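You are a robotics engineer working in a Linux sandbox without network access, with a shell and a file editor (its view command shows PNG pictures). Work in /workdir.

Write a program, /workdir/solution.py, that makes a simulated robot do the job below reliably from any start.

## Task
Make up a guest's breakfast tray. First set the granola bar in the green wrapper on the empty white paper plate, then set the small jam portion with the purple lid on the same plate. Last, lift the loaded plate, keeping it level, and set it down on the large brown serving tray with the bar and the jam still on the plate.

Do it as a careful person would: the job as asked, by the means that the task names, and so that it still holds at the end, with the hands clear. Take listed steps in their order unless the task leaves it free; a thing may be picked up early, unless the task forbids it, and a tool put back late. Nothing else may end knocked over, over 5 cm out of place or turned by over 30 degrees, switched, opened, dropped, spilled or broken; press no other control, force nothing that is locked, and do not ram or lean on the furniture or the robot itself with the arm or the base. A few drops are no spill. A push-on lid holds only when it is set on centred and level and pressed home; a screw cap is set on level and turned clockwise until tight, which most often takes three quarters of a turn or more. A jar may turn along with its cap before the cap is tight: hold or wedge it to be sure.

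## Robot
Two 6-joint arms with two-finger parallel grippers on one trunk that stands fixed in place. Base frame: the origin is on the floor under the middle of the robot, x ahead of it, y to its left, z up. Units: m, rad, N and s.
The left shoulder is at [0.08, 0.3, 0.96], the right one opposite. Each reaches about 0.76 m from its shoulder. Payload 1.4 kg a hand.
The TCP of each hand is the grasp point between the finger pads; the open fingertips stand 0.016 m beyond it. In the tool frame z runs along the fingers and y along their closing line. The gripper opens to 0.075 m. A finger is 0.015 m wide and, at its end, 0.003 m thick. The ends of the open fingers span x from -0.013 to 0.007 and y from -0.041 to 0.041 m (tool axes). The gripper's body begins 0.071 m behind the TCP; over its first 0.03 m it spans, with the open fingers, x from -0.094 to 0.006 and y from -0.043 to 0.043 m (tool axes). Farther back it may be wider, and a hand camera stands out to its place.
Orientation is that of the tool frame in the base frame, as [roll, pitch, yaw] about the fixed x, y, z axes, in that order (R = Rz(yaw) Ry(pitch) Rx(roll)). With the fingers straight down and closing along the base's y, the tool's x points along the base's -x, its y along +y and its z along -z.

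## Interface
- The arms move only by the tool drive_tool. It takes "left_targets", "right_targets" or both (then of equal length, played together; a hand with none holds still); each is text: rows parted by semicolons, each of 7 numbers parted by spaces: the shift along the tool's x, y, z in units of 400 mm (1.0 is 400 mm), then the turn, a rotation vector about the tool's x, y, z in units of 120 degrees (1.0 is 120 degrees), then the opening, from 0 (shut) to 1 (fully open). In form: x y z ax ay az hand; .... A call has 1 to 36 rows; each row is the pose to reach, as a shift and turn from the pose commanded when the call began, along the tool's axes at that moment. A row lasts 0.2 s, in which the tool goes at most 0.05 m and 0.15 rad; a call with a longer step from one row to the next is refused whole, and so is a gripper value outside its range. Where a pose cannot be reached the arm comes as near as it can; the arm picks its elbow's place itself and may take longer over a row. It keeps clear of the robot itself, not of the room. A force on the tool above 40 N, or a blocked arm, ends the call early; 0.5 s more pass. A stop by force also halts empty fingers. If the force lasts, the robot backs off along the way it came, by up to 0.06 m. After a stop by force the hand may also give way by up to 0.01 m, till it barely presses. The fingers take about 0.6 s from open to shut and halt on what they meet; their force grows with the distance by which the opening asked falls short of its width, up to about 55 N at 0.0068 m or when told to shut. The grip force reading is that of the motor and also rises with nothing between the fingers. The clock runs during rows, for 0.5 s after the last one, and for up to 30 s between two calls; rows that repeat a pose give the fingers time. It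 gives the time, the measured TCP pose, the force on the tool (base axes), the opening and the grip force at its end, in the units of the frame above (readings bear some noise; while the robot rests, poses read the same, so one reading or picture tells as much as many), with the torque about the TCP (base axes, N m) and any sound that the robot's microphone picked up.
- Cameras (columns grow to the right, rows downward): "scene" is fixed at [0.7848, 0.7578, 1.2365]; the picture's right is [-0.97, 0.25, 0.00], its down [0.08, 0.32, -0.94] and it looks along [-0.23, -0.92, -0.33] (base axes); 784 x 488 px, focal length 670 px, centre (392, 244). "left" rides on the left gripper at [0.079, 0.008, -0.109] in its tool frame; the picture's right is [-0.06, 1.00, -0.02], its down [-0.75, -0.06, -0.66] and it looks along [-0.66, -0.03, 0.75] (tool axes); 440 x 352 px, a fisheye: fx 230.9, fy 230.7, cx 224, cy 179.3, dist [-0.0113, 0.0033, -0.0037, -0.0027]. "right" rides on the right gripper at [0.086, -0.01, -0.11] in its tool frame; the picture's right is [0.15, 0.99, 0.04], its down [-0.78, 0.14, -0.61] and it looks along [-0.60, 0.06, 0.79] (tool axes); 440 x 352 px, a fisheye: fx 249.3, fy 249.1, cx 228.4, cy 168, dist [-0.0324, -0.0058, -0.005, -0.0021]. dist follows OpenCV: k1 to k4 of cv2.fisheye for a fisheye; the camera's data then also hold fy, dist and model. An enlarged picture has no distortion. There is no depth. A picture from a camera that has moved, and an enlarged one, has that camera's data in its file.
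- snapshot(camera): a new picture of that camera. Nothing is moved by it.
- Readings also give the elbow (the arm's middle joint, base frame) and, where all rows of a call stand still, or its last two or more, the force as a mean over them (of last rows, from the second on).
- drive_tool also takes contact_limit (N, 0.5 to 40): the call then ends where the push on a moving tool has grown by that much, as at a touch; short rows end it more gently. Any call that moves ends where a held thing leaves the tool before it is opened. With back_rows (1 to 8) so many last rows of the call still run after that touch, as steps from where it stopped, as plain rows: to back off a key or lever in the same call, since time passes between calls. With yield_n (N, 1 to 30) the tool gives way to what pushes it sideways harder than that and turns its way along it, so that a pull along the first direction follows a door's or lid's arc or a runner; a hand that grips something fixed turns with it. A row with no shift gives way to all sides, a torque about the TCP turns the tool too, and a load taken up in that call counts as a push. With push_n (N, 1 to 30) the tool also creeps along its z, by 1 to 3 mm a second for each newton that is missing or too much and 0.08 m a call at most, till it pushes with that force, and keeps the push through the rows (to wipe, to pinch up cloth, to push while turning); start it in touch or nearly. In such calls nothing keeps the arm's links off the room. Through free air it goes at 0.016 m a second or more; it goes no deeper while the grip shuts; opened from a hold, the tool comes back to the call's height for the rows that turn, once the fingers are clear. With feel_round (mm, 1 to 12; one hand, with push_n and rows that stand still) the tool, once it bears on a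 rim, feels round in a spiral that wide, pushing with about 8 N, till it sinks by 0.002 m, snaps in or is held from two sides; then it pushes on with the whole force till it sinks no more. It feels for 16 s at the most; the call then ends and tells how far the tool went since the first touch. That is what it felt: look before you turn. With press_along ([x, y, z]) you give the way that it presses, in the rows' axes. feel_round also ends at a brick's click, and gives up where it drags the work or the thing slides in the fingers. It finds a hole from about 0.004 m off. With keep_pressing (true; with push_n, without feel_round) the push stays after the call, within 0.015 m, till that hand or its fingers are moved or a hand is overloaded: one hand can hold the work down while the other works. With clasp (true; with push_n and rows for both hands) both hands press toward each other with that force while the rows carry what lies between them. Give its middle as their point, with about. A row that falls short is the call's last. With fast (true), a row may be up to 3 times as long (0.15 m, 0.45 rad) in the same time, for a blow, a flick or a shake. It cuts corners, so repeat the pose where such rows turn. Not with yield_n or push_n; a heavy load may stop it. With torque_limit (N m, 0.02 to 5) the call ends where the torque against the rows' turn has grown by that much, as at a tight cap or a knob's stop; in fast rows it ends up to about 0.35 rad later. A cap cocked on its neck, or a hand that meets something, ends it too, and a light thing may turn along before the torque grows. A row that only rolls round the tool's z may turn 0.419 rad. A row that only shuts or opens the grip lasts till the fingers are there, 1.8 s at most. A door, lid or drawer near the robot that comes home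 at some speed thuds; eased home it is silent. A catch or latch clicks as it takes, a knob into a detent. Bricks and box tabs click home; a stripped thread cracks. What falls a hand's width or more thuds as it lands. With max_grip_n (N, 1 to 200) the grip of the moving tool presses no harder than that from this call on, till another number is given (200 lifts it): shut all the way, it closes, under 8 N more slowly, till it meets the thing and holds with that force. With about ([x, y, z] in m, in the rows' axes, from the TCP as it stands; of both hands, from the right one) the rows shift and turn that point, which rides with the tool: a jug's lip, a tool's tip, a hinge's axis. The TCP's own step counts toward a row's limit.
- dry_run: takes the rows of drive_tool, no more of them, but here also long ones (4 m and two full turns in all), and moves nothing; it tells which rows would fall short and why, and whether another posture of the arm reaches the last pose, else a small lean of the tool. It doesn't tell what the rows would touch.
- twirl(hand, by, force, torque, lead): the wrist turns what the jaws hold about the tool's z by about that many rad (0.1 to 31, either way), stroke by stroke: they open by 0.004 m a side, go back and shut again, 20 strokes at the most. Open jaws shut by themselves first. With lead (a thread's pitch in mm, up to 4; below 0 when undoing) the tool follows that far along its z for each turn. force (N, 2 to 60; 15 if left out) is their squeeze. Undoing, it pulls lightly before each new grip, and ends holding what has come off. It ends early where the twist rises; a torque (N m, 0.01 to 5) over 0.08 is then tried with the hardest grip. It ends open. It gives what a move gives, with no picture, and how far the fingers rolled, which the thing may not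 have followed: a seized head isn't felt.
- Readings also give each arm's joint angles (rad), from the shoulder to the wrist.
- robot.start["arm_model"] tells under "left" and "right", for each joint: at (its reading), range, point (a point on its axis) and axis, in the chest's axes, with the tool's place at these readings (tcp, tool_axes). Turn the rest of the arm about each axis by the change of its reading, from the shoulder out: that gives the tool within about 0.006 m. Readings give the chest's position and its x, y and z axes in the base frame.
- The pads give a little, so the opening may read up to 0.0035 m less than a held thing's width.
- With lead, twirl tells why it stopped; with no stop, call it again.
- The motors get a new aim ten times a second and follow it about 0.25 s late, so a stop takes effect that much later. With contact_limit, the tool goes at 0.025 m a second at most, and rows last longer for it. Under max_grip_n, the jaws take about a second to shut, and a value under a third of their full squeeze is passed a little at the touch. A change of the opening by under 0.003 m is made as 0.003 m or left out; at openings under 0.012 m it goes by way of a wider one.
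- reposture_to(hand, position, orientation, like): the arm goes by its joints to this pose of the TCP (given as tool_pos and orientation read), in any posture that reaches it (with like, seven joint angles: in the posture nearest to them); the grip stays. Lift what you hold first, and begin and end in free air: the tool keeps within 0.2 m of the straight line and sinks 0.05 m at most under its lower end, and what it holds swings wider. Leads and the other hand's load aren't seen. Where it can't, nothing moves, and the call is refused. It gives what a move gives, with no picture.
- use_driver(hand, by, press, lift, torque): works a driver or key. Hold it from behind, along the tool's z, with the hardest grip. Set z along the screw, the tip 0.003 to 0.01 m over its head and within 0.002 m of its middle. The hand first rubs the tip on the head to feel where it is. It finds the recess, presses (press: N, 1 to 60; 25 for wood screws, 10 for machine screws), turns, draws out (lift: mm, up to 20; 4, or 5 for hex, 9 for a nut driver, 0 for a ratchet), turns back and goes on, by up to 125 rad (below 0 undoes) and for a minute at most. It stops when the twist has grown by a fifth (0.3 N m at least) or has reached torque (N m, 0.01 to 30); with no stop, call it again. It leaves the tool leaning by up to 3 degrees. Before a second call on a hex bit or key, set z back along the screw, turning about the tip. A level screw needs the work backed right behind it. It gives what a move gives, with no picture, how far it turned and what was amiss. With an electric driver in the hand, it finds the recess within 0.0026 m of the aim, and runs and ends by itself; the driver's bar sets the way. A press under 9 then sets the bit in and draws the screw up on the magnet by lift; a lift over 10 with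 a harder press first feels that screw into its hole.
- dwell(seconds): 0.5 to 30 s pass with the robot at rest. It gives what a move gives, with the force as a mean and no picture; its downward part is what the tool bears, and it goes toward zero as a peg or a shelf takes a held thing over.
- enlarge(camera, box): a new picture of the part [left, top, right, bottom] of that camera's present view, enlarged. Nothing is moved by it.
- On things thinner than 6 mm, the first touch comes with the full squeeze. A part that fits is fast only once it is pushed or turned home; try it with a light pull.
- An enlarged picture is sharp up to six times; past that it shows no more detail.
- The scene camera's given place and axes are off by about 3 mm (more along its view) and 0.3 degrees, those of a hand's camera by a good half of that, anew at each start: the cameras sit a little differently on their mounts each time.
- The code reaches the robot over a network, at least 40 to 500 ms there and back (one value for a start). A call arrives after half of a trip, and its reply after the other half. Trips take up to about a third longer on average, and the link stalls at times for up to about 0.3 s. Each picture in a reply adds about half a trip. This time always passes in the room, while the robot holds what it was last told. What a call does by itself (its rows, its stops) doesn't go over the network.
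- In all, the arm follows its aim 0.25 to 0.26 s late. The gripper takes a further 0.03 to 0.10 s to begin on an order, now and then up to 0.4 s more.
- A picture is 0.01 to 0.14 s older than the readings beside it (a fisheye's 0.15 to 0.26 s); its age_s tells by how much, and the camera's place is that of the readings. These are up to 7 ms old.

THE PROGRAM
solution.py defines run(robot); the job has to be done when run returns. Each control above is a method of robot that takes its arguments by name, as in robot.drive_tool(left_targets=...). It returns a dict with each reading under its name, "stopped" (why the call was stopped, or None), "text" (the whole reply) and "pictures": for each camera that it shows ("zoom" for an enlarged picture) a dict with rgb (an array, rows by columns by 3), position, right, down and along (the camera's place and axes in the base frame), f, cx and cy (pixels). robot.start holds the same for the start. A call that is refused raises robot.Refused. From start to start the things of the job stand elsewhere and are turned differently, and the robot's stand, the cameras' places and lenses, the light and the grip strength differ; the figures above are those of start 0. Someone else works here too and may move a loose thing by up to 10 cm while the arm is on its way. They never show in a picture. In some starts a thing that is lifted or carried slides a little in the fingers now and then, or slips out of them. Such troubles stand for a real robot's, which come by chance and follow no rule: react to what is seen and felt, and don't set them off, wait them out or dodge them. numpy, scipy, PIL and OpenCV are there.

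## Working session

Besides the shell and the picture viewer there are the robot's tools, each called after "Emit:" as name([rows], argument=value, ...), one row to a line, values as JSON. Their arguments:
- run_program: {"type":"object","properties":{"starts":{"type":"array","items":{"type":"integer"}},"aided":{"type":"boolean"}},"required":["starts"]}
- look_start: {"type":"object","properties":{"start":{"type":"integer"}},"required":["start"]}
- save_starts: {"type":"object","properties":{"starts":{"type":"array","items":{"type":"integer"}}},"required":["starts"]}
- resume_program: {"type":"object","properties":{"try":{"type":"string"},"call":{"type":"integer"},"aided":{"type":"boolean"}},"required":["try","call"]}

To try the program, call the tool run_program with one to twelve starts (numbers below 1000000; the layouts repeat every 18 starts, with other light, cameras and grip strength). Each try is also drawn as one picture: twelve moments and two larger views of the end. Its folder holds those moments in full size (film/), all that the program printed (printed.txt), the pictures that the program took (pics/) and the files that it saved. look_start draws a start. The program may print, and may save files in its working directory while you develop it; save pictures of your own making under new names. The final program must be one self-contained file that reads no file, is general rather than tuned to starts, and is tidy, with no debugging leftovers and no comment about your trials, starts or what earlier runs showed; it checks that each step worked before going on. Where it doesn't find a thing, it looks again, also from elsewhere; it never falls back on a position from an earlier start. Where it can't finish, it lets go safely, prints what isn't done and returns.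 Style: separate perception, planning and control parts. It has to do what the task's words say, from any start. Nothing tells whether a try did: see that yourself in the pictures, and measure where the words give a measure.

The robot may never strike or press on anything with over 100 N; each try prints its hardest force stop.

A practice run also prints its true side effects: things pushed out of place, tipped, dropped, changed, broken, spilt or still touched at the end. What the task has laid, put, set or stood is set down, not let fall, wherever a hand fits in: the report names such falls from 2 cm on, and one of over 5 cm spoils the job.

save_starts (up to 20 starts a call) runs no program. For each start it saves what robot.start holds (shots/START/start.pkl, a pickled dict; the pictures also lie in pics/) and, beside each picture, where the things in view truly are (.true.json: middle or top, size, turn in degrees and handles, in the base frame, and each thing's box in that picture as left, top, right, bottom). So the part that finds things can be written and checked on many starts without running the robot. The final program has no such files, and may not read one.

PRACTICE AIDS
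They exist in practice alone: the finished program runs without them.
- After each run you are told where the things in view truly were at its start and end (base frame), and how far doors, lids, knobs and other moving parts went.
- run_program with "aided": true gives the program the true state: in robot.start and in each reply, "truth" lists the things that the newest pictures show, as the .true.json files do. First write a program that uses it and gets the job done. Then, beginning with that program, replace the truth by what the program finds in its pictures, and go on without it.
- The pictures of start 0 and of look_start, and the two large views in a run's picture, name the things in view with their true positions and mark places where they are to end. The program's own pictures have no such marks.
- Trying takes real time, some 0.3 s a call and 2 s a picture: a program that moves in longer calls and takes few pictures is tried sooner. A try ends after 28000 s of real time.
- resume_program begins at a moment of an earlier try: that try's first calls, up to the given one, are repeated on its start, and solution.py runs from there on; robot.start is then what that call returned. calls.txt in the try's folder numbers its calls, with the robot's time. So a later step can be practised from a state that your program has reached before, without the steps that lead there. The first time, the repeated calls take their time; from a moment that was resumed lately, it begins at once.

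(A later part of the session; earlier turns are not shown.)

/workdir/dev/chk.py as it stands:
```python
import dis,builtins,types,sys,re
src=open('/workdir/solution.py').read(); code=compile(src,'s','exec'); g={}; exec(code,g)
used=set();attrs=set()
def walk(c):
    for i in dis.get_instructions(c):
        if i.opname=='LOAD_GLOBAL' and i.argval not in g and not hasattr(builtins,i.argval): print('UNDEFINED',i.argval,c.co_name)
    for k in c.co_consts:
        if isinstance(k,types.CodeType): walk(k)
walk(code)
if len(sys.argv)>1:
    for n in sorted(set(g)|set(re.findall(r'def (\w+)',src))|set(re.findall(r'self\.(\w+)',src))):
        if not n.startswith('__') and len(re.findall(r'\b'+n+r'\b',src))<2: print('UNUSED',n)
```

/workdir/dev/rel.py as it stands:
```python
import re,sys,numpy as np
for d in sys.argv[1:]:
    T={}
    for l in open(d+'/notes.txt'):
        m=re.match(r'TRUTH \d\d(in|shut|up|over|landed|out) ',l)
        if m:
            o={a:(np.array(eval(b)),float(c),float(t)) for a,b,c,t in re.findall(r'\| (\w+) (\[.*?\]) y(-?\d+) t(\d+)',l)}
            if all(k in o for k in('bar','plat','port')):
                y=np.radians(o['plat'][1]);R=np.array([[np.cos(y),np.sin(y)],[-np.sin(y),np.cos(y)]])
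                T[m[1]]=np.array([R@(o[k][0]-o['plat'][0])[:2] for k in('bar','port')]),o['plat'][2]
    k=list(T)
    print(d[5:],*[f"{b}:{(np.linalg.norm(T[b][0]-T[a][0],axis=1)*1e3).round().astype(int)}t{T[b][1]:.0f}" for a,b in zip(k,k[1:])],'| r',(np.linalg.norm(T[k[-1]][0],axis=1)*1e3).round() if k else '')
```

Emit:
resume_program(try="044_start130", call=93, aided=true)

```text
start 130: the program ran to its end; ended at 175 s after 27 calls; force stops 0; side effects: bench plate is still touched; picture: runs/072_start130/film.png
truly, at the start (base frame, m): granola bar middle [0.668, 0.303, 0.878], turned -13.0 degrees; paper plate middle [0.589, 0.036, 0.878], turned -13.0 degrees; jam portion middle [0.661, 0.185, 0.877], turned -47.0 degrees; serving tray middle [0.734, -0.331, 0.879], turned 79.0 degrees; upper cutlery drawer middle [0.713, -0.497, 0.66], slid to 0.0 (shut 0.0, open 0.42); crockery cupboard door middle [0.558, 0.23, 0.486], turned to 0.0 degrees (shut 0.0, open 100.0); plastic cup middle [0.834, 0.386, 0.913], turned 88.0 degrees
truly, at the end (base frame, m): granola bar middle [0.695, -0.283, 0.927], turned -26.0 degrees; paper plate middle [0.707, -0.264, 0.923], turned -13.0 degrees; jam portion middle [0.706, -0.228, 0.927], turned -84.0 degrees; serving tray middle [0.734, -0.331, 0.879], turned 79.0 degrees; upper cutlery drawer middle [0.713, -0.497, 0.66], slid to 0.0 (shut 0.0, open 0.42); plastic cup middle [0.834, 0.386, 0.913], turned 88.0 degrees
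truly, parts that move: upper cutlery drawer slides from 0 (shut) to 420 (open) mm: 0 at the start, 0 to 0 on the way, 0 at the end; crockery cupboard door turns from 0 (shut) to 100 (open) degrees: 0 at the start, 0 to 0 on the way, 0 at the end
begin            t0 w0.0 f0 z0.0 [0.589, 0.035, 0.878] y -13.0 t 0 hop 0mm/0d 0mm/0d [0. 0.]
to 0.0075        t153.0 w8.1 f0.3 z0.1 [0.59, 0.035, 0.879] y -13.0 t 0 hop 0mm/0d 1mm/0d [0. 0.]
to 0.0043        t154.9 w4.9 f0.2 z0.1 [0.591, 0.036, 0.88] y -13.0 t 1 hop 1mm/0d 1mm/0d [1. 1.]
to 0.0011        t156.4 w2.7 f50.6 z0.1 [0.592, 0.036, 0.881] y -13.0 t 0 hop 0mm/0d 0mm/0d [0. 0.]
wait             t158.1 w2.7 f50.6 z0.1 [0.592, 0.036, 0.881] y -13.0 t 0 hop 0mm/0d 0mm/0d [0. 0.]
up               t160.4 w2.7 f51.4 z24.8 [0.589, 0.033, 0.904] y -13.0 t 1 hop 2mm/1d 2mm/2d [1. 1.]
wait             t162.1 w2.7 f51.8 z24.8 [0.589, 0.033, 0.904] y -13.0 t 1 hop 0mm/0d 0mm/0d [1. 1.]
carry            t163.9 w2.7 f50.9 z26.1 [0.604, -0.007, 0.906] y -13.0 t 1 hop 1mm/0d 1mm/1d [1. 1.]
carry            t165.7 w2.7 f50.8 z27.8 [0.622, -0.05, 0.908] y -13.0 t 1 hop 1mm/0d 0mm/1d [1. 1.]
carry            t167.5 w2.7 f51.1 z28.6 [0.638, -0.092, 0.909] y -13.0 t 1 hop 1mm/0d 1mm/1d [1. 1.]
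carry            t169.3 w2.7 f51.2 z28.7 [0.656, -0.136, 0.91] y -13.0 t 1 hop 1mm/0d 1mm/1d [1. 1.]
carry            t171.2 w2.7 f51.2 z28.0 [0.67, -0.179, 0.91] y -13.0 t 1 hop 0mm/0d 1mm/1d [1. 1.]
carry            t172.9 w2.7 f51.1 z37.8 [0.687, -0.221, 0.923] y -13.0 t 1 hop 0mm/0d 0mm/1d [1. 1.]
carry            t174.7 w2.7 f50.6 z37.5 [0.707, -0.264, 0.923] y -13.0 t 1 hop 0mm/0d 1mm/0d [1. 1.]
```

```bash
cd /workdir/runs && for n in $(ls | cut -c1-3 | sort -u); do d=$(ls -d ${n}_* | head -1); g=$(grep -h -o -E "PLATE_GRIP = [0-9., ]+" $d/solution.py 2>/dev/null | head -1); [ -n "$g" ] && echo "$n $(ls -d ${n}_* | wc -l) $g"; done | awk '$1<46' | tr '\n' ';'; echo; cd ../dev; for d in ../runs/0[12]*_* ../runs/03[0-9]_*; do [ -f $d/notes.txt ] && python3 rel.py $d 2>/dev/null; done | grep "up:" | cut -c4-130
```

```text
028 6 PLATE_GRIP = 5.0, 7.0              ;029 12 PLATE_GRIP = 5.0, 7.0              ;030 1 PLATE_GRIP = 5.0, 7.0              ;031 1 PLATE_GRIP = 5.0, 7.0              ;032 1 PLATE_GRIP = 5.0, 7.0              ;033 1 PLATE_GRIP = 5.0, 7.0              ;034 1 PLATE_GRIP = 5.0, 7.0              ;035 1 PLATE_GRIP = 5.0, 7.0              ;036 12 PLATE_GRIP = 5.0, 7.0              ;037 1 PLATE_GRIP = 5.0, 7.0              ;038 1 PLATE_GRIP = 5.0, 7.0              ;039 1 PLATE_GRIP = 5.0, 7.0              ;040 1 PLATE_GRIP = 5.0, 7.0              ;041 12 PLATE_GRIP = 5.0, 7.0              ;042 1 PLATE_GRIP = 5.0, 7.0              ;043 1 PLATE_GRIP = 5.0, 7.0              ;044 12 PLATE_GRIP = 5.0, 7.0              ;045 1 PLATE_GRIP = 5.0, 7.0              ;
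010_start2 shut:[1 0]t2 up:[0 1]t1 over:[1 0]t1 landed:[1 0]t0 out:[0 1]t0 | r [16. 48.]
010_start5 shut:[6 3]t2 up:[1 1]t3 over:[1 0]t1 landed:[1 2]t2 out:[0 0]t0 | r [14. 50.]
012_start2 shut:[ 2 12]t2 up:[1 1]t1 over:[1 1]t2 landed:[0 1]t1 out:[1 1]t0 | r [20. 47.]
014_start0 shut:[4 5]t2 up:[1 0]t1 over:[1 1]t6 landed:[0 0]t3 out:[1 1]t0 | r [30. 26.]
014_start3 shut:[2 5]t3 up:[1 1]t3 over:[1 2]t5 landed:[0 4]t1 out:[1 1]t0 | r [30. 28.]
014_start4 shut:[6 9]t2 up:[1 1]t3 over:[2 1]t3 landed:[1 1]t5 out:[0 0]t0 | r [19. 34.]
014_start6 shut:[2 2]t3 up:[1 1]t4 over:[1 1]t4 landed:[0 1]t2 out:[1 0]t0 | r [24. 35.]
014_start7 shut:[5 2]t3 up:[0 1]t4 over:[1 1]t9 landed:[1 1]t1 out:[0 0]t0 | r [21. 50.]
014_start8 shut:[3 7]t2 up:[1 1]t1 over:[0 1]t4 landed:[0 1]t3 out:[1 0]t0 | r [26. 34.]
015_start10 shut:[4 8]t2 up:[1 1]t2 | r [26. 33.]
015_start11 shut:[7 5]t3 up:[1 1]t3 | r [30. 39.]
015_start12 shut:[1 1]t2 up:[1 1]t1 | r [29. 34.]
015_start13 shut:[4 1]t1 up:[0 0]t2 | r [23. 46.]
015_start14 shut:[0 1]t2 up:[1 2]t3 | r [26. 39.]
015_start15 shut:[7 6]t1 up:[1 0]t2 | r [25. 33.]
015_start16 shut:[ 7 13]t4 up:[1 1]t4 | r [21. 43.]
015_start17 shut:[ 6 12]t2 up:[1 1]t3 | r [35. 32.]
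015_start9 shut:[2 9]t3 up:[0 0]t2 | r [28. 39.]
016_start19 shut:[1 3]t2 up:[0 0]t1 over:[0 0]t1 landed:[0 1]t2 out:[0 1]t0 | r [29. 30.]
016_start20 shut:[1 1]t1 up:[1 0]t2 over:[1 1]t0 landed:[0 1]t2 out:[0 0]t0 | r [25. 47.]
016_start27 shut:[1 1]t2 up:[0 0]t2 over:[1 1]t2 landed:[1 0]t1 out:[0 0]t0 | r [25. 42.]
016_start28 shut:[2 1]t1 up:[0 0]t2 over:[61 13]t1 landed:[1 1]t1 out:[1 0]t0 | r [69. 28.]
016_start29 shut:[8 4]t2 up:[1 1]t4 over:[0 1]t0 landed:[1 1]t2 out:[1 1]t0 | r [30. 43.]
016_start30 shut:[1 1]t1 up:[1 0]t1 over:[1 0]t2 landed:[0 1]t0 out:[1 0]t0 | r [28. 31.]
016_start31 shut:[2 1]t1 up:[0 1]t2 over:[0 1]t1 landed:[1 1]t1 out:[2 1]t0 | r [23. 38.]
016_start32 shut:[0 1]t3 up:[0 0]t4 over:[1 1]t2 landed:[0 0]t2 out:[0 1]t0 | r [26. 39.]
016_start33 shut:[0 1]t1 up:[0 1]t1 over:[0 1]t2 landed:[1 0]t1 out:[0 1]t0 | r [30. 27.]
016_start34 shut:[11 15]t4 up:[0 1]t5 over:[1 1]t2 landed:[1 1]t3 out:[1 0]t0 | r [17. 43.]
016_start35 shut:[2 3]t2 up:[1 1]t3 over:[1 2]t2 landed:[0 1]t2 out:[0 1]t0 | r [27. 32.]
028_start24 shut:[3 4]t2 up:[0 1]t3 over:[2 1]t4 landed:[1 1]t2 out:[0 0]t0 | r [24. 35.]
028_start62 shut:[2 3]t1 up:[0 1]t1 over:[2 1]t5 landed:[1 1]t3 out:[1 0]t0 | r [24. 32.]
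028_start73 shut:[1 1]t1 up:[1 1]t2 over:[1 0]t1 landed:[1 1]t2 out:[1 1]t0 | r [24. 36.]
028_start75 shut:[1 4]t4 up:[1 1]t4 over:[1 2]t3 landed:[1 1]t2 out:[0 1]t0 | r [33. 26.]
028_start86 shut:[2 1]t1 up:[0 0]t4 over:[1 1]t1 landed:[1 1]t1 out:[1 1]t0 | r [29. 32.]
028_start96 shut:[6 8]t2 up:[1 1]t4 over:[1 1]t1 landed:[1 2]t2 out:[0 0]t0 | r [18. 43.]
029_start10 shut:[2 6]t2 up:[0 2]t2 over:[1 1]t2 landed:[1 1]t2 out:[0 0]t0 | r [27. 34.]
029_start108 shut:[ 3 13]t2 up:[0 1]t1 over:[1 1]t2 landed:[1 1]t3 out:[1 0]t0 | r [27. 29.]
029_start23 shut:[2 0]t1 up:[1 1]t4 over:[1 1]t3 landed:[1 1]t4 out:[1 1]t0 | r [23. 30.]
029_start38 shut:[4 1]t2 up:[24  9]t4 over:[11  5]t8 landed:[3 1]t8 out:[6 1]t0 | r [33. 19.]
029_start45 shut:[2 7]t2 up:[1 1]t1 over:[1 0]t1 landed:[1 0]t2 out:[0 0]t0 | r [25. 33.]
029_start47 shut:[1 3]t1 up:[1 0]t2 over:[2 2]t3 landed:[1 0]t3 out:[1 1]t0 | r [29. 31.]
029_start49 shut:[2 4]t1 up:[0 0]t1 over:[0 0]t1 landed:[1 0]t1 out:[1 1]t0 | r [33. 27.]
029_start51 shut:[1 6]t2 up:[0 0]t3 over:[0 0]t2 landed:[1 0]t2 out:[0 1]t0 | r [28. 22.]
029_start52 shut:[14 10]t3 up:[0 1]t4 over:[1 0]t2 landed:[1 1]t3 out:[0 1]t0 | r [13. 41.]
029_start62 shut:[4 9]t2 up:[1 2]t1 over:[1 1]t4 landed:[1 0]t3 out:[1 0]t0 | r [25. 39.]
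029_start75 shut:[13 39]t2 up:[0 1]t1 over:[1 1]t4 landed:[1 1]t4 out:[7 2]t0 | r [40. 24.]
029_start96 shut:[3 3]t2 up:[1 1]t4 over:[0 0]t3 landed:[1 0]t3 out:[1 1]t0 | r [22. 34.]
036_start108 shut:[ 1 15]t3 up:[1 1]t3 over:[1 1]t2 landed:[0 0]t4 out:[1 1]t0 | r [26. 30.]
036_start38 shut:[8 2]t2 up:[1 1]t3 over:[1 1]t5 landed:[1 1]t4 out:[0 0]t0 | r [29. 21.]
036_start40 shut:[4 7]t1 up:[0 1]t4 over:[ 6 11]t9 landed:[0 4]t11 out:[0 1]t0 | r [17. 41.]
036_start41 shut:[ 3 13]t1 up:[0 0]t2 landed:[2 2]t2 out:[1 1]t0 over:[2 1]t5 | r [15. 46.]
036_start42 shut:[1 3]t2 up:[1 1]t3 over:[1 1]t3 landed:[1 0]t2 out:[1 1]t0 | r [31. 30.]
036_start43 shut:[0 2]t1 up:[0 1]t1 over:[ 7 49]t8 landed:[1 1]t1 out:[0 1]t0 | r [20. 62.]
036_start44 shut:[0 2]t1 up:[0 1]t1 over:[1 0]t7 landed:[1 1]t3 out:[0 0]t0 | r [24. 36.]
036_start46 shut:[3 4]t1 up:[0 1]t1 over:[0 1]t2 landed:[1 1]t0 out:[1 1]t0 | r [21. 36.]
036_start48 shut:[5 0]t2 up:[1 1]t3 over:[1 1]t2 landed:[0 0]t1 out:[1 1]t0 | r [27. 31.]
036_start50 shut:[1 2]t1 up:[1 1]t2 over:[1 1]t1 landed:[1 1]t2 out:[0 1]t0 | r [29. 36.]
036_start52 shut:[6 8]t3 up:[1 0]t3 over:[1 1]t2 landed:[1 1]t3 out:[1 2]t0 | r [18. 42.]
036_start75 shut:[3 2]t2 up:[0 1]t1 over:[2 0]t3 landed:[1 0]t4 out:[0 1]t0 | r [23. 44.]
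```

```bash
cd /workdir/runs && grep -n -i -E "max_grip|GRIP|\.grip\(" 016_start28/solution.py | cut -c1-170 | head -20; grep -n -i -E "max_grip|GRIP *=|\.grip\(0" 014_start7/solution.py | cut -c1-170 | head; echo; grep -A22 "TRUTH ..shut" 016_start28/notes.txt | grep -E "^(r t|TRUTH)" | cut -c1-210; echo; grep -A22 "TRUTH ..shut" 014_start7/notes.txt | grep -E "^(r t|TRUTH)" | cut -c1-210; for n in 017 018 019 020 021; do echo == $(ls -d ${n}_*); sed -n '/^def run(robot)/,$p' ${n}_*/solution.py | tail -14 | cut -c1-200; head -14 ${n}_*/printed.txt | cut -c1-170; done
```

```text
127:# The gripper, in tool axes. A finger's corners are given with y counted from its inner face.
900:    def rim_grip(self, present=None):
954:FOOD_GRIP, FULL_GRIP = 5.0, 200               # newtons
975:        self.width, self.squeeze = reply[f"{self.side}_gripper_width"], reply[f"{self.side}_finger_force"]
1048:    def grip(self, opening, force=None):
1050:        self.drive(self.command, opening=opening, rest=1, **({"max_grip_n": force} if force else {}))
1165:        """A picture from a hand's camera, with the gripper and what it holds marked as being in the way."""
1264:        """Feel down to what the food lies on, grip it lightly and lift it. Tells whether it is held."""
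1270:        arm.grip(0, FOOD_GRIP)
1275:        arm.grip(grasp.opening)
1299:            arm.grip(arm.width + RELEASE)
1307:        grip = self.face_plate(arm)
1308:        if grip:
1309:            self.pinch_rim(arm, *grip)
1316:        """Bring the open fingers down before the plate's rim. Gives the pose for the grip and the way in, or None."""
1318:        grip, close, doubted = arm.plan.rim_grip(), False, False
1320:            if grip is None:
1322:            aim, inward = grip
1327:                grip = arm.plan.rim_grip(aim.R)
1328:                steady = grip is not None and span(grip[0].p - aim.p) < 0.015
946:FOOD_GRIP, FULL_GRIP = 5.0, 200               # newtons
1042:        self.drive(self.command, opening=opening, rest=1, **({"max_grip_n": force} if force else {}))
1262:        arm.grip(0, FOOD_GRIP)
1299:        grip = self.face_plate(arm)
1319:                grip = arm.plan.rim_grip(aim.R)
1340:            arm.drive(arm.command.shifted((opening - arm.opening) / 2 * UP), GENTLE, opening, max_grip_n=FULL_GRIP)
1341:        arm.grip(0)

TRUTH 09shut | bar [0.543, 0.036, 0.877] y158 t1 | plat [0.532, 0.011, 0.872] y2 t1 | port [0.52, -0.021, 0.875] y-104 t1 | tray [0.692, -0.327, 0.87] y78 t0
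r t 154.1 true [ 0.4321 -0.0285  0.9056] lag [ -5.9  -4.5 -16.5] F [-0.6 -0.1 -3.4] elb 2.286 2.27 w 0.0014 52.1
r t 155.3 true [ 0.4321 -0.0279  0.9177] lag [ -5.9  -3.9 -16.4] F [ 1.6  1.8 -5.9] elb 2.272 2.26 w 0.0014 52.7
TRUTH 10up | bar [0.537, 0.03, 0.896] y157 t2 | plat [0.526, 0.005, 0.892] y2 t2 | port [0.514, -0.027, 0.897] y-104 t2 | tray [0.692, -0.327, 0.87] y78 t0
r t 162.7 true [ 0.6298 -0.2511  0.9194] lag [-2.3  5.4 -8. ] F [-8.3 -4.4 -0.5] elb 0.803 0.78 w 0.0014 51.6
TRUTH 11over | bar [0.736, -0.384, 0.905] y70 t6 | plat [0.701, -0.323, 0.894] y-65 t1 | port [0.676, -0.333, 0.898] y-169 t1 | tray [0.692, -0.327, 0.87] y78 t0

TRUTH 11shut | bar [0.61, -0.032, 0.877] y145 t3 | plat [0.619, -0.012, 0.872] y108 t3 | port [0.615, 0.038, 0.873] y-144 t3 | tray [0.729, -0.358, 0.868] y90 t0
r t 169.7 true [ 0.5133 -0.0392  0.8908] lag [ -7.4  -3.1 -16.9] F [ 0.7 -0.8 -5.6] elb 2.023 2.01 w 0.002 57.2
r t 170.7 true [ 0.5132 -0.0397  0.9035] lag [ -7.5  -3.6 -16.2] F [-0.1 -0.5 -3.9] elb 2.012 1.99 w 0.002 57.1
TRUTH 12up | bar [0.603, -0.038, 0.897] y145 t4 | plat [0.612, -0.018, 0.891] y108 t4 | port [0.608, 0.033, 0.891] y-144 t4 | tray [0.729, -0.358, 0.868] y90 t0
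r t 176.2 true [ 0.6418 -0.2976  0.9014] lag [-6.4  4.1 -3.4] F [-0.3  0.  -1.2] elb 1.117 1.07 w 0.002 57.1
== 017_start28
                                         things={t.name: (t.state, t.scale_doubt) for t in (self.plate, self.tray, *self.food)}))
    return _plain(self, view, eye, *a, **k)


World.read = _read


def run(robot):
    st=robot.start
    def show(tag):
        r=robot.snapshot(camera='scene')
        print(tag,r['t'],*[f"| {t['name'].split()[1][:4]} {t['centre']} y{t['yaw']:.0f} t{t['tilt']}" for t in r.get("truth") or [] if t["name"] in ("granola bar", "paper plate", "jam portion")])
    show('begin')
    print(st['right_tool_pos'],st['right_orientation'],st['right_joint angles'])
Traceback (most recent call last):
  File "solution.py", line 1471, in run
    show('begin')
    ~~~~^^^^^^^^^
  File "solution.py", line 1470, in show
    print(tag,r['t'],*[f"| {t['name'].split()[1][:4]} {t['centre']} y{t['yaw']:.0f} t{t['tilt']}" for t in r.get("truth") or [] if t["name"] in ("granola bar", "paper pla
              ~^^^^^
KeyError: 't'
== 018_start28
World.read = _read


def run(robot):
    def show(tag):
        r=robot.snapshot(camera='scene')
        print(tag,*[f"| {t['name'].split()[1][:4]} {t['centre']} y{t['yaw']:.0f} t{t['tilt']}" for t in r.get("truth") or [] if t["name"] in ("granola bar", "paper plate", "jam portion")])
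    show('begin')
    S=Pose(np.array([0.273532324335165, -0.060468766738648316, 0.10212744877313376]),np.array([[0.34189603217574444, -0.4415283487904822, 0.8295539888378773], [0.4705416290308208, 0.8445527159384933, 
    for i in range(6):
        a=I.toward(S,i/6);rows=[]
        for u in (.25,.75,1):
            s=a.inverse()@I.toward(S,(i+u)/6);rows.append(" ".join(f"{n:.6f}" for n in [*s.p/.4,*rotvec(s.R)/(120*DEG),0]))
        r=robot.drive_tool(right_targets="; ".join(rows));show((r['t'],r['right_gripper_width'],r['right_finger_force'],r['stopped']))
begin | bar [0.537, 0.03, 0.896] y157 t2 | plat [0.526, 0.005, 0.892] y2 t2 | port [0.514, -0.027, 0.897] y-104 t2
(158.3, 0.0066, 1.6, None) | bar [0.595, -0.026, 0.957] y95 t91 | plat [0.563, -0.045, 0.903] y-10 t1 | port [0.56, -0.07, 0.923] y-116 t43
(159.9, 0.0018, 52.4, None) | bar [0.741, -0.116, 0.92] y-13 t102 | plat [0.598, -0.102, 0.902] y-22 t1 | port [0.602, -0.131, 0.907] y-122 t1
(161.6, 0.0014, 51.8, None) | bar [0.82, -0.103, 0.869] y-11 t180 | plat [0.63, -0.158, 0.905] y-33 t1 | port [0.628, -0.187, 0.909] y-134 t1
(163.3, 0.0014, 52.4, None) | bar [0.82, -0.103, 0.869] y-11 t180 | plat [0.656, -0.213, 0.905] y-45 t1 | port [0.648, -0.242, 0.909] y-146 t1
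(165.0, 0.0014, 52.4, None) | bar [0.82, -0.103, 0.869] y-11 t180 | plat [0.681, -0.267, 0.905] y-57 t2 | port [0.667, -0.294, 0.909] y-158 t2
(166.7, 0.0014, 52.4, None) | bar [0.82, -0.103, 0.869] y-11 t180 | plat [0.701, -0.322, 0.903] y-69 t3 | port [0.683, -0.346, 0.906] y-170 t3
== 019_start28
World.read = _read


def run(robot):
    def show(tag):
        r=robot.snapshot(camera='scene')
        print(tag,*[f"| {t['name'].split()[1][:4]} {t['centre']} y{t['yaw']:.0f} t{t['tilt']}" for t in r.get("truth") or [] if t["name"] in ("granola bar", "paper plate", "jam portion")])
    show('begin')
    S=Pose(np.array([0.273532324335165, -0.060468766738648316, 0.10212744877313376]),np.array([[0.34189603217574444, -0.4415283487904822, 0.8295539888378773], [0.4705416290308208, 0.8445527159384933, 
    for i in range(6):
        a=I.toward(S,i/6);rows=[]
        for u in (.25,.75,1):
            s=a.inverse()@I.toward(S,(i+u)/6);rows.append(" ".join(f"{n:.6f}" for n in [*s.p/.4,*rotvec(s.R)/(120*DEG),0]))
        r=robot.drive_tool(right_targets="; ".join(rows),max_grip_n=7.5);show((r['t'],r['right_gripper_width'],r['right_finger_force'],r['stopped']))
begin | bar [0.537, 0.03, 0.896] y157 t2 | plat [0.526, 0.005, 0.892] y2 t2 | port [0.514, -0.027, 0.897] y-104 t2
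(158.8, 0.0018, 29.8, None) | bar [0.622, -0.08, 0.913] y86 t15 | plat [0.567, -0.047, 0.899] y-11 t3 | port [0.575, -0.076, 0.903] y-126 t3
(160.4, 0.0018, 29.0, None) | bar [0.65, -0.146, 0.913] y74 t17 | plat [0.602, -0.103, 0.9] y-22 t2 | port [0.604, -0.133, 0.904] y-138 t2
(162.3, 0.0018, 29.4, None) | bar [0.671, -0.211, 0.911] y62 t17 | plat [0.632, -0.159, 0.897] y-34 t3 | port [0.628, -0.188, 0.901] y-149 t3
(164.2, 0.0018, 29.2, None) | bar [0.686, -0.273, 0.91] y50 t17 | plat [0.659, -0.214, 0.898] y-46 t3 | port [0.649, -0.242, 0.901] y-161 t3
(165.9, 0.0018, 28.9, None) | bar [0.697, -0.332, 0.909] y39 t18 | plat [0.682, -0.268, 0.897] y-57 t4 | port [0.666, -0.294, 0.9] y-173 t4
(167.6, 0.0018, 29.2, None) | bar [0.703, -0.388, 0.907] y27 t18 | plat [0.702, -0.322, 0.896] y-69 t4 | port [0.681, -0.344, 0.899] y176 t4
== 020_start28
    def show(tag):
        r=robot.snapshot(camera='scene')
        print(tag,*[f"| {t['name'].split()[1][:4]} {t['centre']} y{t['yaw']:.0f} t{t['tilt']}" for t in r.get("truth") or [] if t["name"] in ("granola bar", "paper plate", "jam portion")])
    O,KW,LIFT=0.0005,{},.042
    Rr=Rotation.from_euler('xyz',robot.start['right_orientation']).as_matrix()
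    def go(dz,n):
        r=robot.drive_tool(right_targets='; '.join(' '.join(f'{x:.6f}' for x in [*(Rr.T@UP*dz*(k+1)/n/.4),0,0,0,O/.075]) for k in range(n)),**KW);show((r['t'],r['right_gripper_width'],r['right_finger_
    show('begin');go(0,2);go(LIFT*.7,4);go(LIFT*.3,2)
    S=Pose(np.array([0.273532324335165, -0.060468766738648316, 0.10212744877313376]),np.array([[0.34189603217574444, -0.4415283487904822, 0.8295539888378773], [0.4705416290308208, 0.8445527159384933, 
    for i in range(4):
        a=I.toward(S,i/6);rows=[]
        for u in (.25,.75,1):
            s=a.inverse()@I.toward(S,(i+u)/6);rows.append(" ".join(f"{n:.6f}" for n in [*s.p/.4,*rotvec(s.R)/(120*DEG),O/.075]))
        r=robot.drive_tool(right_targets="; ".join(rows),**KW);show((r['t'],r['right_gripper_width'],r['right_finger_force'],r['stopped']))
begin | bar [0.544, 0.034, 0.875] y157 t0 | plat [0.532, 0.009, 0.87] y1 t0 | port [0.52, -0.023, 0.874] y-106 t0
(152.4, 0.0014, 52.1, None) | bar [0.543, 0.036, 0.877] y158 t1 | plat [0.532, 0.011, 0.872] y2 t1 | port [0.52, -0.021, 0.875] y-104 t1
(154.3, 0.0014, 51.7, None) | bar [0.538, 0.031, 0.881] y158 t3 | plat [0.528, 0.006, 0.877] y2 t3 | port [0.516, -0.026, 0.883] y-104 t3
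(155.8, 0.0014, 51.8, None) | bar [0.539, 0.032, 0.892] y158 t3 | plat [0.528, 0.006, 0.889] y2 t3 | port [0.516, -0.025, 0.894] y-104 t3
(157.4, 0.0066, 1.6, None) | bar [0.595, -0.027, 0.956] y97 t89 | plat [0.567, -0.047, 0.902] y-10 t2 | port [0.552, -0.068, 0.925] y-106 t67
(159.1, 0.0014, 52.3, None) | bar [0.595, 0.174, 0.879] y84 t90 | plat [0.603, -0.104, 0.907] y-22 t1 | port [0.607, -0.13, 0.911] y-113 t1
(160.8, 0.0014, 52.0, None) | bar [0.595, 0.174, 0.879] y84 t90 | plat [0.633, -0.159, 0.907] y-33 t0 | port [0.633, -0.186, 0.911] y-124 t0
(162.7, 0.0014, 52.3, None) | bar [0.595, 0.174, 0.879] y84 t90 | plat [0.659, -0.215, 0.907] y-45 t1 | port [0.653, -0.242, 0.911] y-136 t1
== 021_start28
    def show(tag):
        r=robot.snapshot(camera='scene')
        print(tag,*[f"| {t['name'].split()[1][:4]} {t['centre']} y{t['yaw']:.0f} t{t['tilt']}" for t in r.get("truth") or [] if t["name"] in ("granola bar", "paper plate", "jam portion")])
    O,KW,LIFT=0.0,dict(max_grip_n=6),.042
    Rr=Rotation.from_euler('xyz',robot.start['right_orientation']).as_matrix()
    def go(dz,n):
        r=robot.drive_tool(right_targets='; '.join(' '.join(f'{x:.6f}' for x in [*(Rr.T@UP*dz*(k+1)/n/.4),0,0,0,O/.075]) for k in range(n)),**KW);show((r['t'],r['right_gripper_width'],r['right_finger_
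    show('begin');go(0,2);go(LIFT*.7,4);go(LIFT*.3,2)
    S=Pose(np.array([0.273532324335165, -0.060468766738648316, 0.10212744877313376]),np.array([[0.34189603217574444, -0.4415283487904822, 0.8295539888378773], [0.4705416290308208, 0.8445527159384933, 
    for i in range(2):
        a=I.toward(S,i/6);rows=[]
        for u in (.25,.75,1):
            s=a.inverse()@I.toward(S,(i+u)/6);rows.append(" ".join(f"{n:.6f}" for n in [*s.p/.4,*rotvec(s.R)/(120*DEG),O/.075]))
        r=robot.drive_tool(right_targets="; ".join(rows),**KW);show((r['t'],r['right_gripper_width'],r['right_finger_force'],r['stopped']))
begin | bar [0.544, 0.034, 0.875] y157 t0 | plat [0.532, 0.009, 0.87] y1 t0 | port [0.52, -0.023, 0.874] y-106 t0
(152.9, 0.0021, 8.4, None) | bar [0.543, 0.036, 0.877] y158 t1 | plat [0.532, 0.01, 0.871] y2 t1 | port [0.52, -0.021, 0.875] y-104 t1
(154.8, 0.0021, 8.0, None) | bar [0.538, 0.031, 0.879] y158 t3 | plat [0.527, 0.005, 0.875] y2 t3 | port [0.515, -0.026, 0.881] y-104 t3
(156.2, 0.0021, 8.1, None) | bar [0.539, 0.032, 0.891] y158 t3 | plat [0.528, 0.007, 0.888] y2 t3 | port [0.516, -0.025, 0.893] y-104 t3
(157.9, 0.0021, 8.2, None) | bar [0.581, -0.023, 0.906] y147 t2 | plat [0.566, -0.046, 0.902] y-9 t2 | port [0.548, -0.074, 0.907] y-115 t2
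(159.6, 0.0021, 8.6, None) | bar [0.62, -0.083, 0.908] y136 t1 | plat [0.601, -0.102, 0.903] y-20 t1 | port [0.578, -0.127, 0.908] y-126 t1
```

```bash
cd /workdir/dev && ls && cat mk.sh && wc -l src/*.py final_v1.py && diff -r src src_v4
```

```text
build.sh
cam.py
cams.py
chk.py
e1.py
e2.py
e3.py
e4.py
e5.py
ed.py
ev.sh
explib.py
final_v1.py
hts.py
kin.py
lib.py
m1.png
m2.png
mk.sh
mont.py
nt.sh
o1.txt
o2.txt
p1.py
p2.py
pin.py
pin2.py
pl.py
reach.py
rel.py
sm.sh
src
src_v1
src_v2
src_v3
src_v4
t1.pkl
t1.py
t10.py
t11.py
t12.py
t13.pkl
t13.py
t14.py
t15.py
t16.py
t17.py
t2.py
t3.py
t4.py
t5.py
t6.py
t7.py
t8.py
t9.py
tab.py
tilt.py
x1.py
x10.py
x2.py
x3.py
x4.py
x4_base.py
x5.py
x6.py
x7.py
x7_base.py
x8.py
x9.py
#!/bin/bash
# mk.sh extra.py : debug build ; mk.sh final : clean build
cd /workdir/dev
if [ "$1" = final ]; then cat src/[a-f]_*.py | grep -v '#DBG$' > ../solution.py; else cat src/*.py "$@" > ../solution.py; fi
python3 chk.py $([ "$1" = final ] && echo all)
   148 src/a_geometry.py
   257 src/b_perception.py
   322 src/c_world.py
   297 src/d_planning.py
   156 src/e_control.py
   337 src/f_task.py
    72 src/y_debug.py
  1473 final_v1.py
  3062 total
diff -r src/e_control.py src_v4/e_control.py
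7d6
< STRETCH = 0.05                                # of the plate's way, between two checks of the pinch
103,116d101
< 
<     def carry_pinched(self, pose):
<         """Take up a pose's height and tilt, then go there by short stretches for as long as the pinch stays firm.
< 
<         Tells whether it did so all the way.
<         """
<         swing, firm = rotvec(self.pose.R @ pose.R.T)[2], self.squeeze
<         start = Pose(np.array([*self.pose.p[:2], pose.p[2]]), turn(swing * UP) @ pose.R)
<         for part in np.linspace(0, 1, 2 + int(start.distance(pose) / STRETCH)):
<             done = self.carry(start.toward(pose, part), STEADY if part else GENTLE)
<             watch(self.robot, f"part {part:.2f}")  #DBG
<             if not done or self.squeeze < 0.65 * firm:
<                 return False
<         return True
diff -r src/f_task.py src_v4/f_task.py
300c300,302
<         source, goal, arrived = arm.pose, None, False
---
>         source, aim = arm.pose, None
>         arm.carry(source.dipped(-LOADED_DROOP, source.p).shifted(CARRY_HEIGHT * UP), GENTLE)
>         closeup(self.robot, arm.pose.p, "up")  #DBG
302,308d303
<             self.watch_tray(follow=True)
<             aim, goal = goal, arm.plan.landing(held, goal) or source
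<             if arrived and span(goal.p - aim.p) < 0.02:
<                 closeup(self.robot, (arm.pose @ held).p, "over", 0.25)  #DBG
<                 arm.move(goal.shifted(0.016 * UP), GENTLE)
<                 break
<             arrived = arm.carry_pinched(goal.shifted((CARRY_HEIGHT - TRAY_FLOOR) * UP))
313a309,316
>             self.watch_tray(follow=True)
>             goal = arm.plan.landing(held, aim) or source
>             if aim and span(goal.p - aim.p) < 0.02:
>                 closeup(self.robot, (arm.pose @ held).p, "over", 0.25)  #DBG
>                 arm.move(goal.shifted(0.016 * UP), GENTLE)
>                 break
>             aim = goal
>             arm.carry(aim.shifted((CARRY_HEIGHT - TRAY_FLOOR) * UP))
diff -r src/y_debug.py src_v4/y_debug.py
43,49d42
< def watch(robot, tag):
<     if robot.start.get("truth"):
<         r = robot.snapshot(camera="scene")
<         trace("WATCH", tag, *[f"| {t['name'].split()[1][:4]} {t['centre']} y{t['yaw']:.0f} t{t['tilt']}" for t in r.get("truth") or []
<                               if t["name"] in ("granola bar", "paper plate", "jam portion", "serving tray")])
< 
< 
```

```bash
cd /workdir/dev && cp final_v1.py ../solution.py && ls ../runs | tail -30
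```

```text
054_start211
055_start1000
055_start212
055_start213
055_start214
055_start215
055_start216
055_start217
055_start218
055_start221
055_start231
055_start54321
055_start777777
056_start216
057_start216
058_start216
059_start216
060_start216
061_start216
062_start216
063_start128
064_start129
065_start130
066_start128
067_start216
068_start128
069_start216
070_start128
071_start216
072_start130
```

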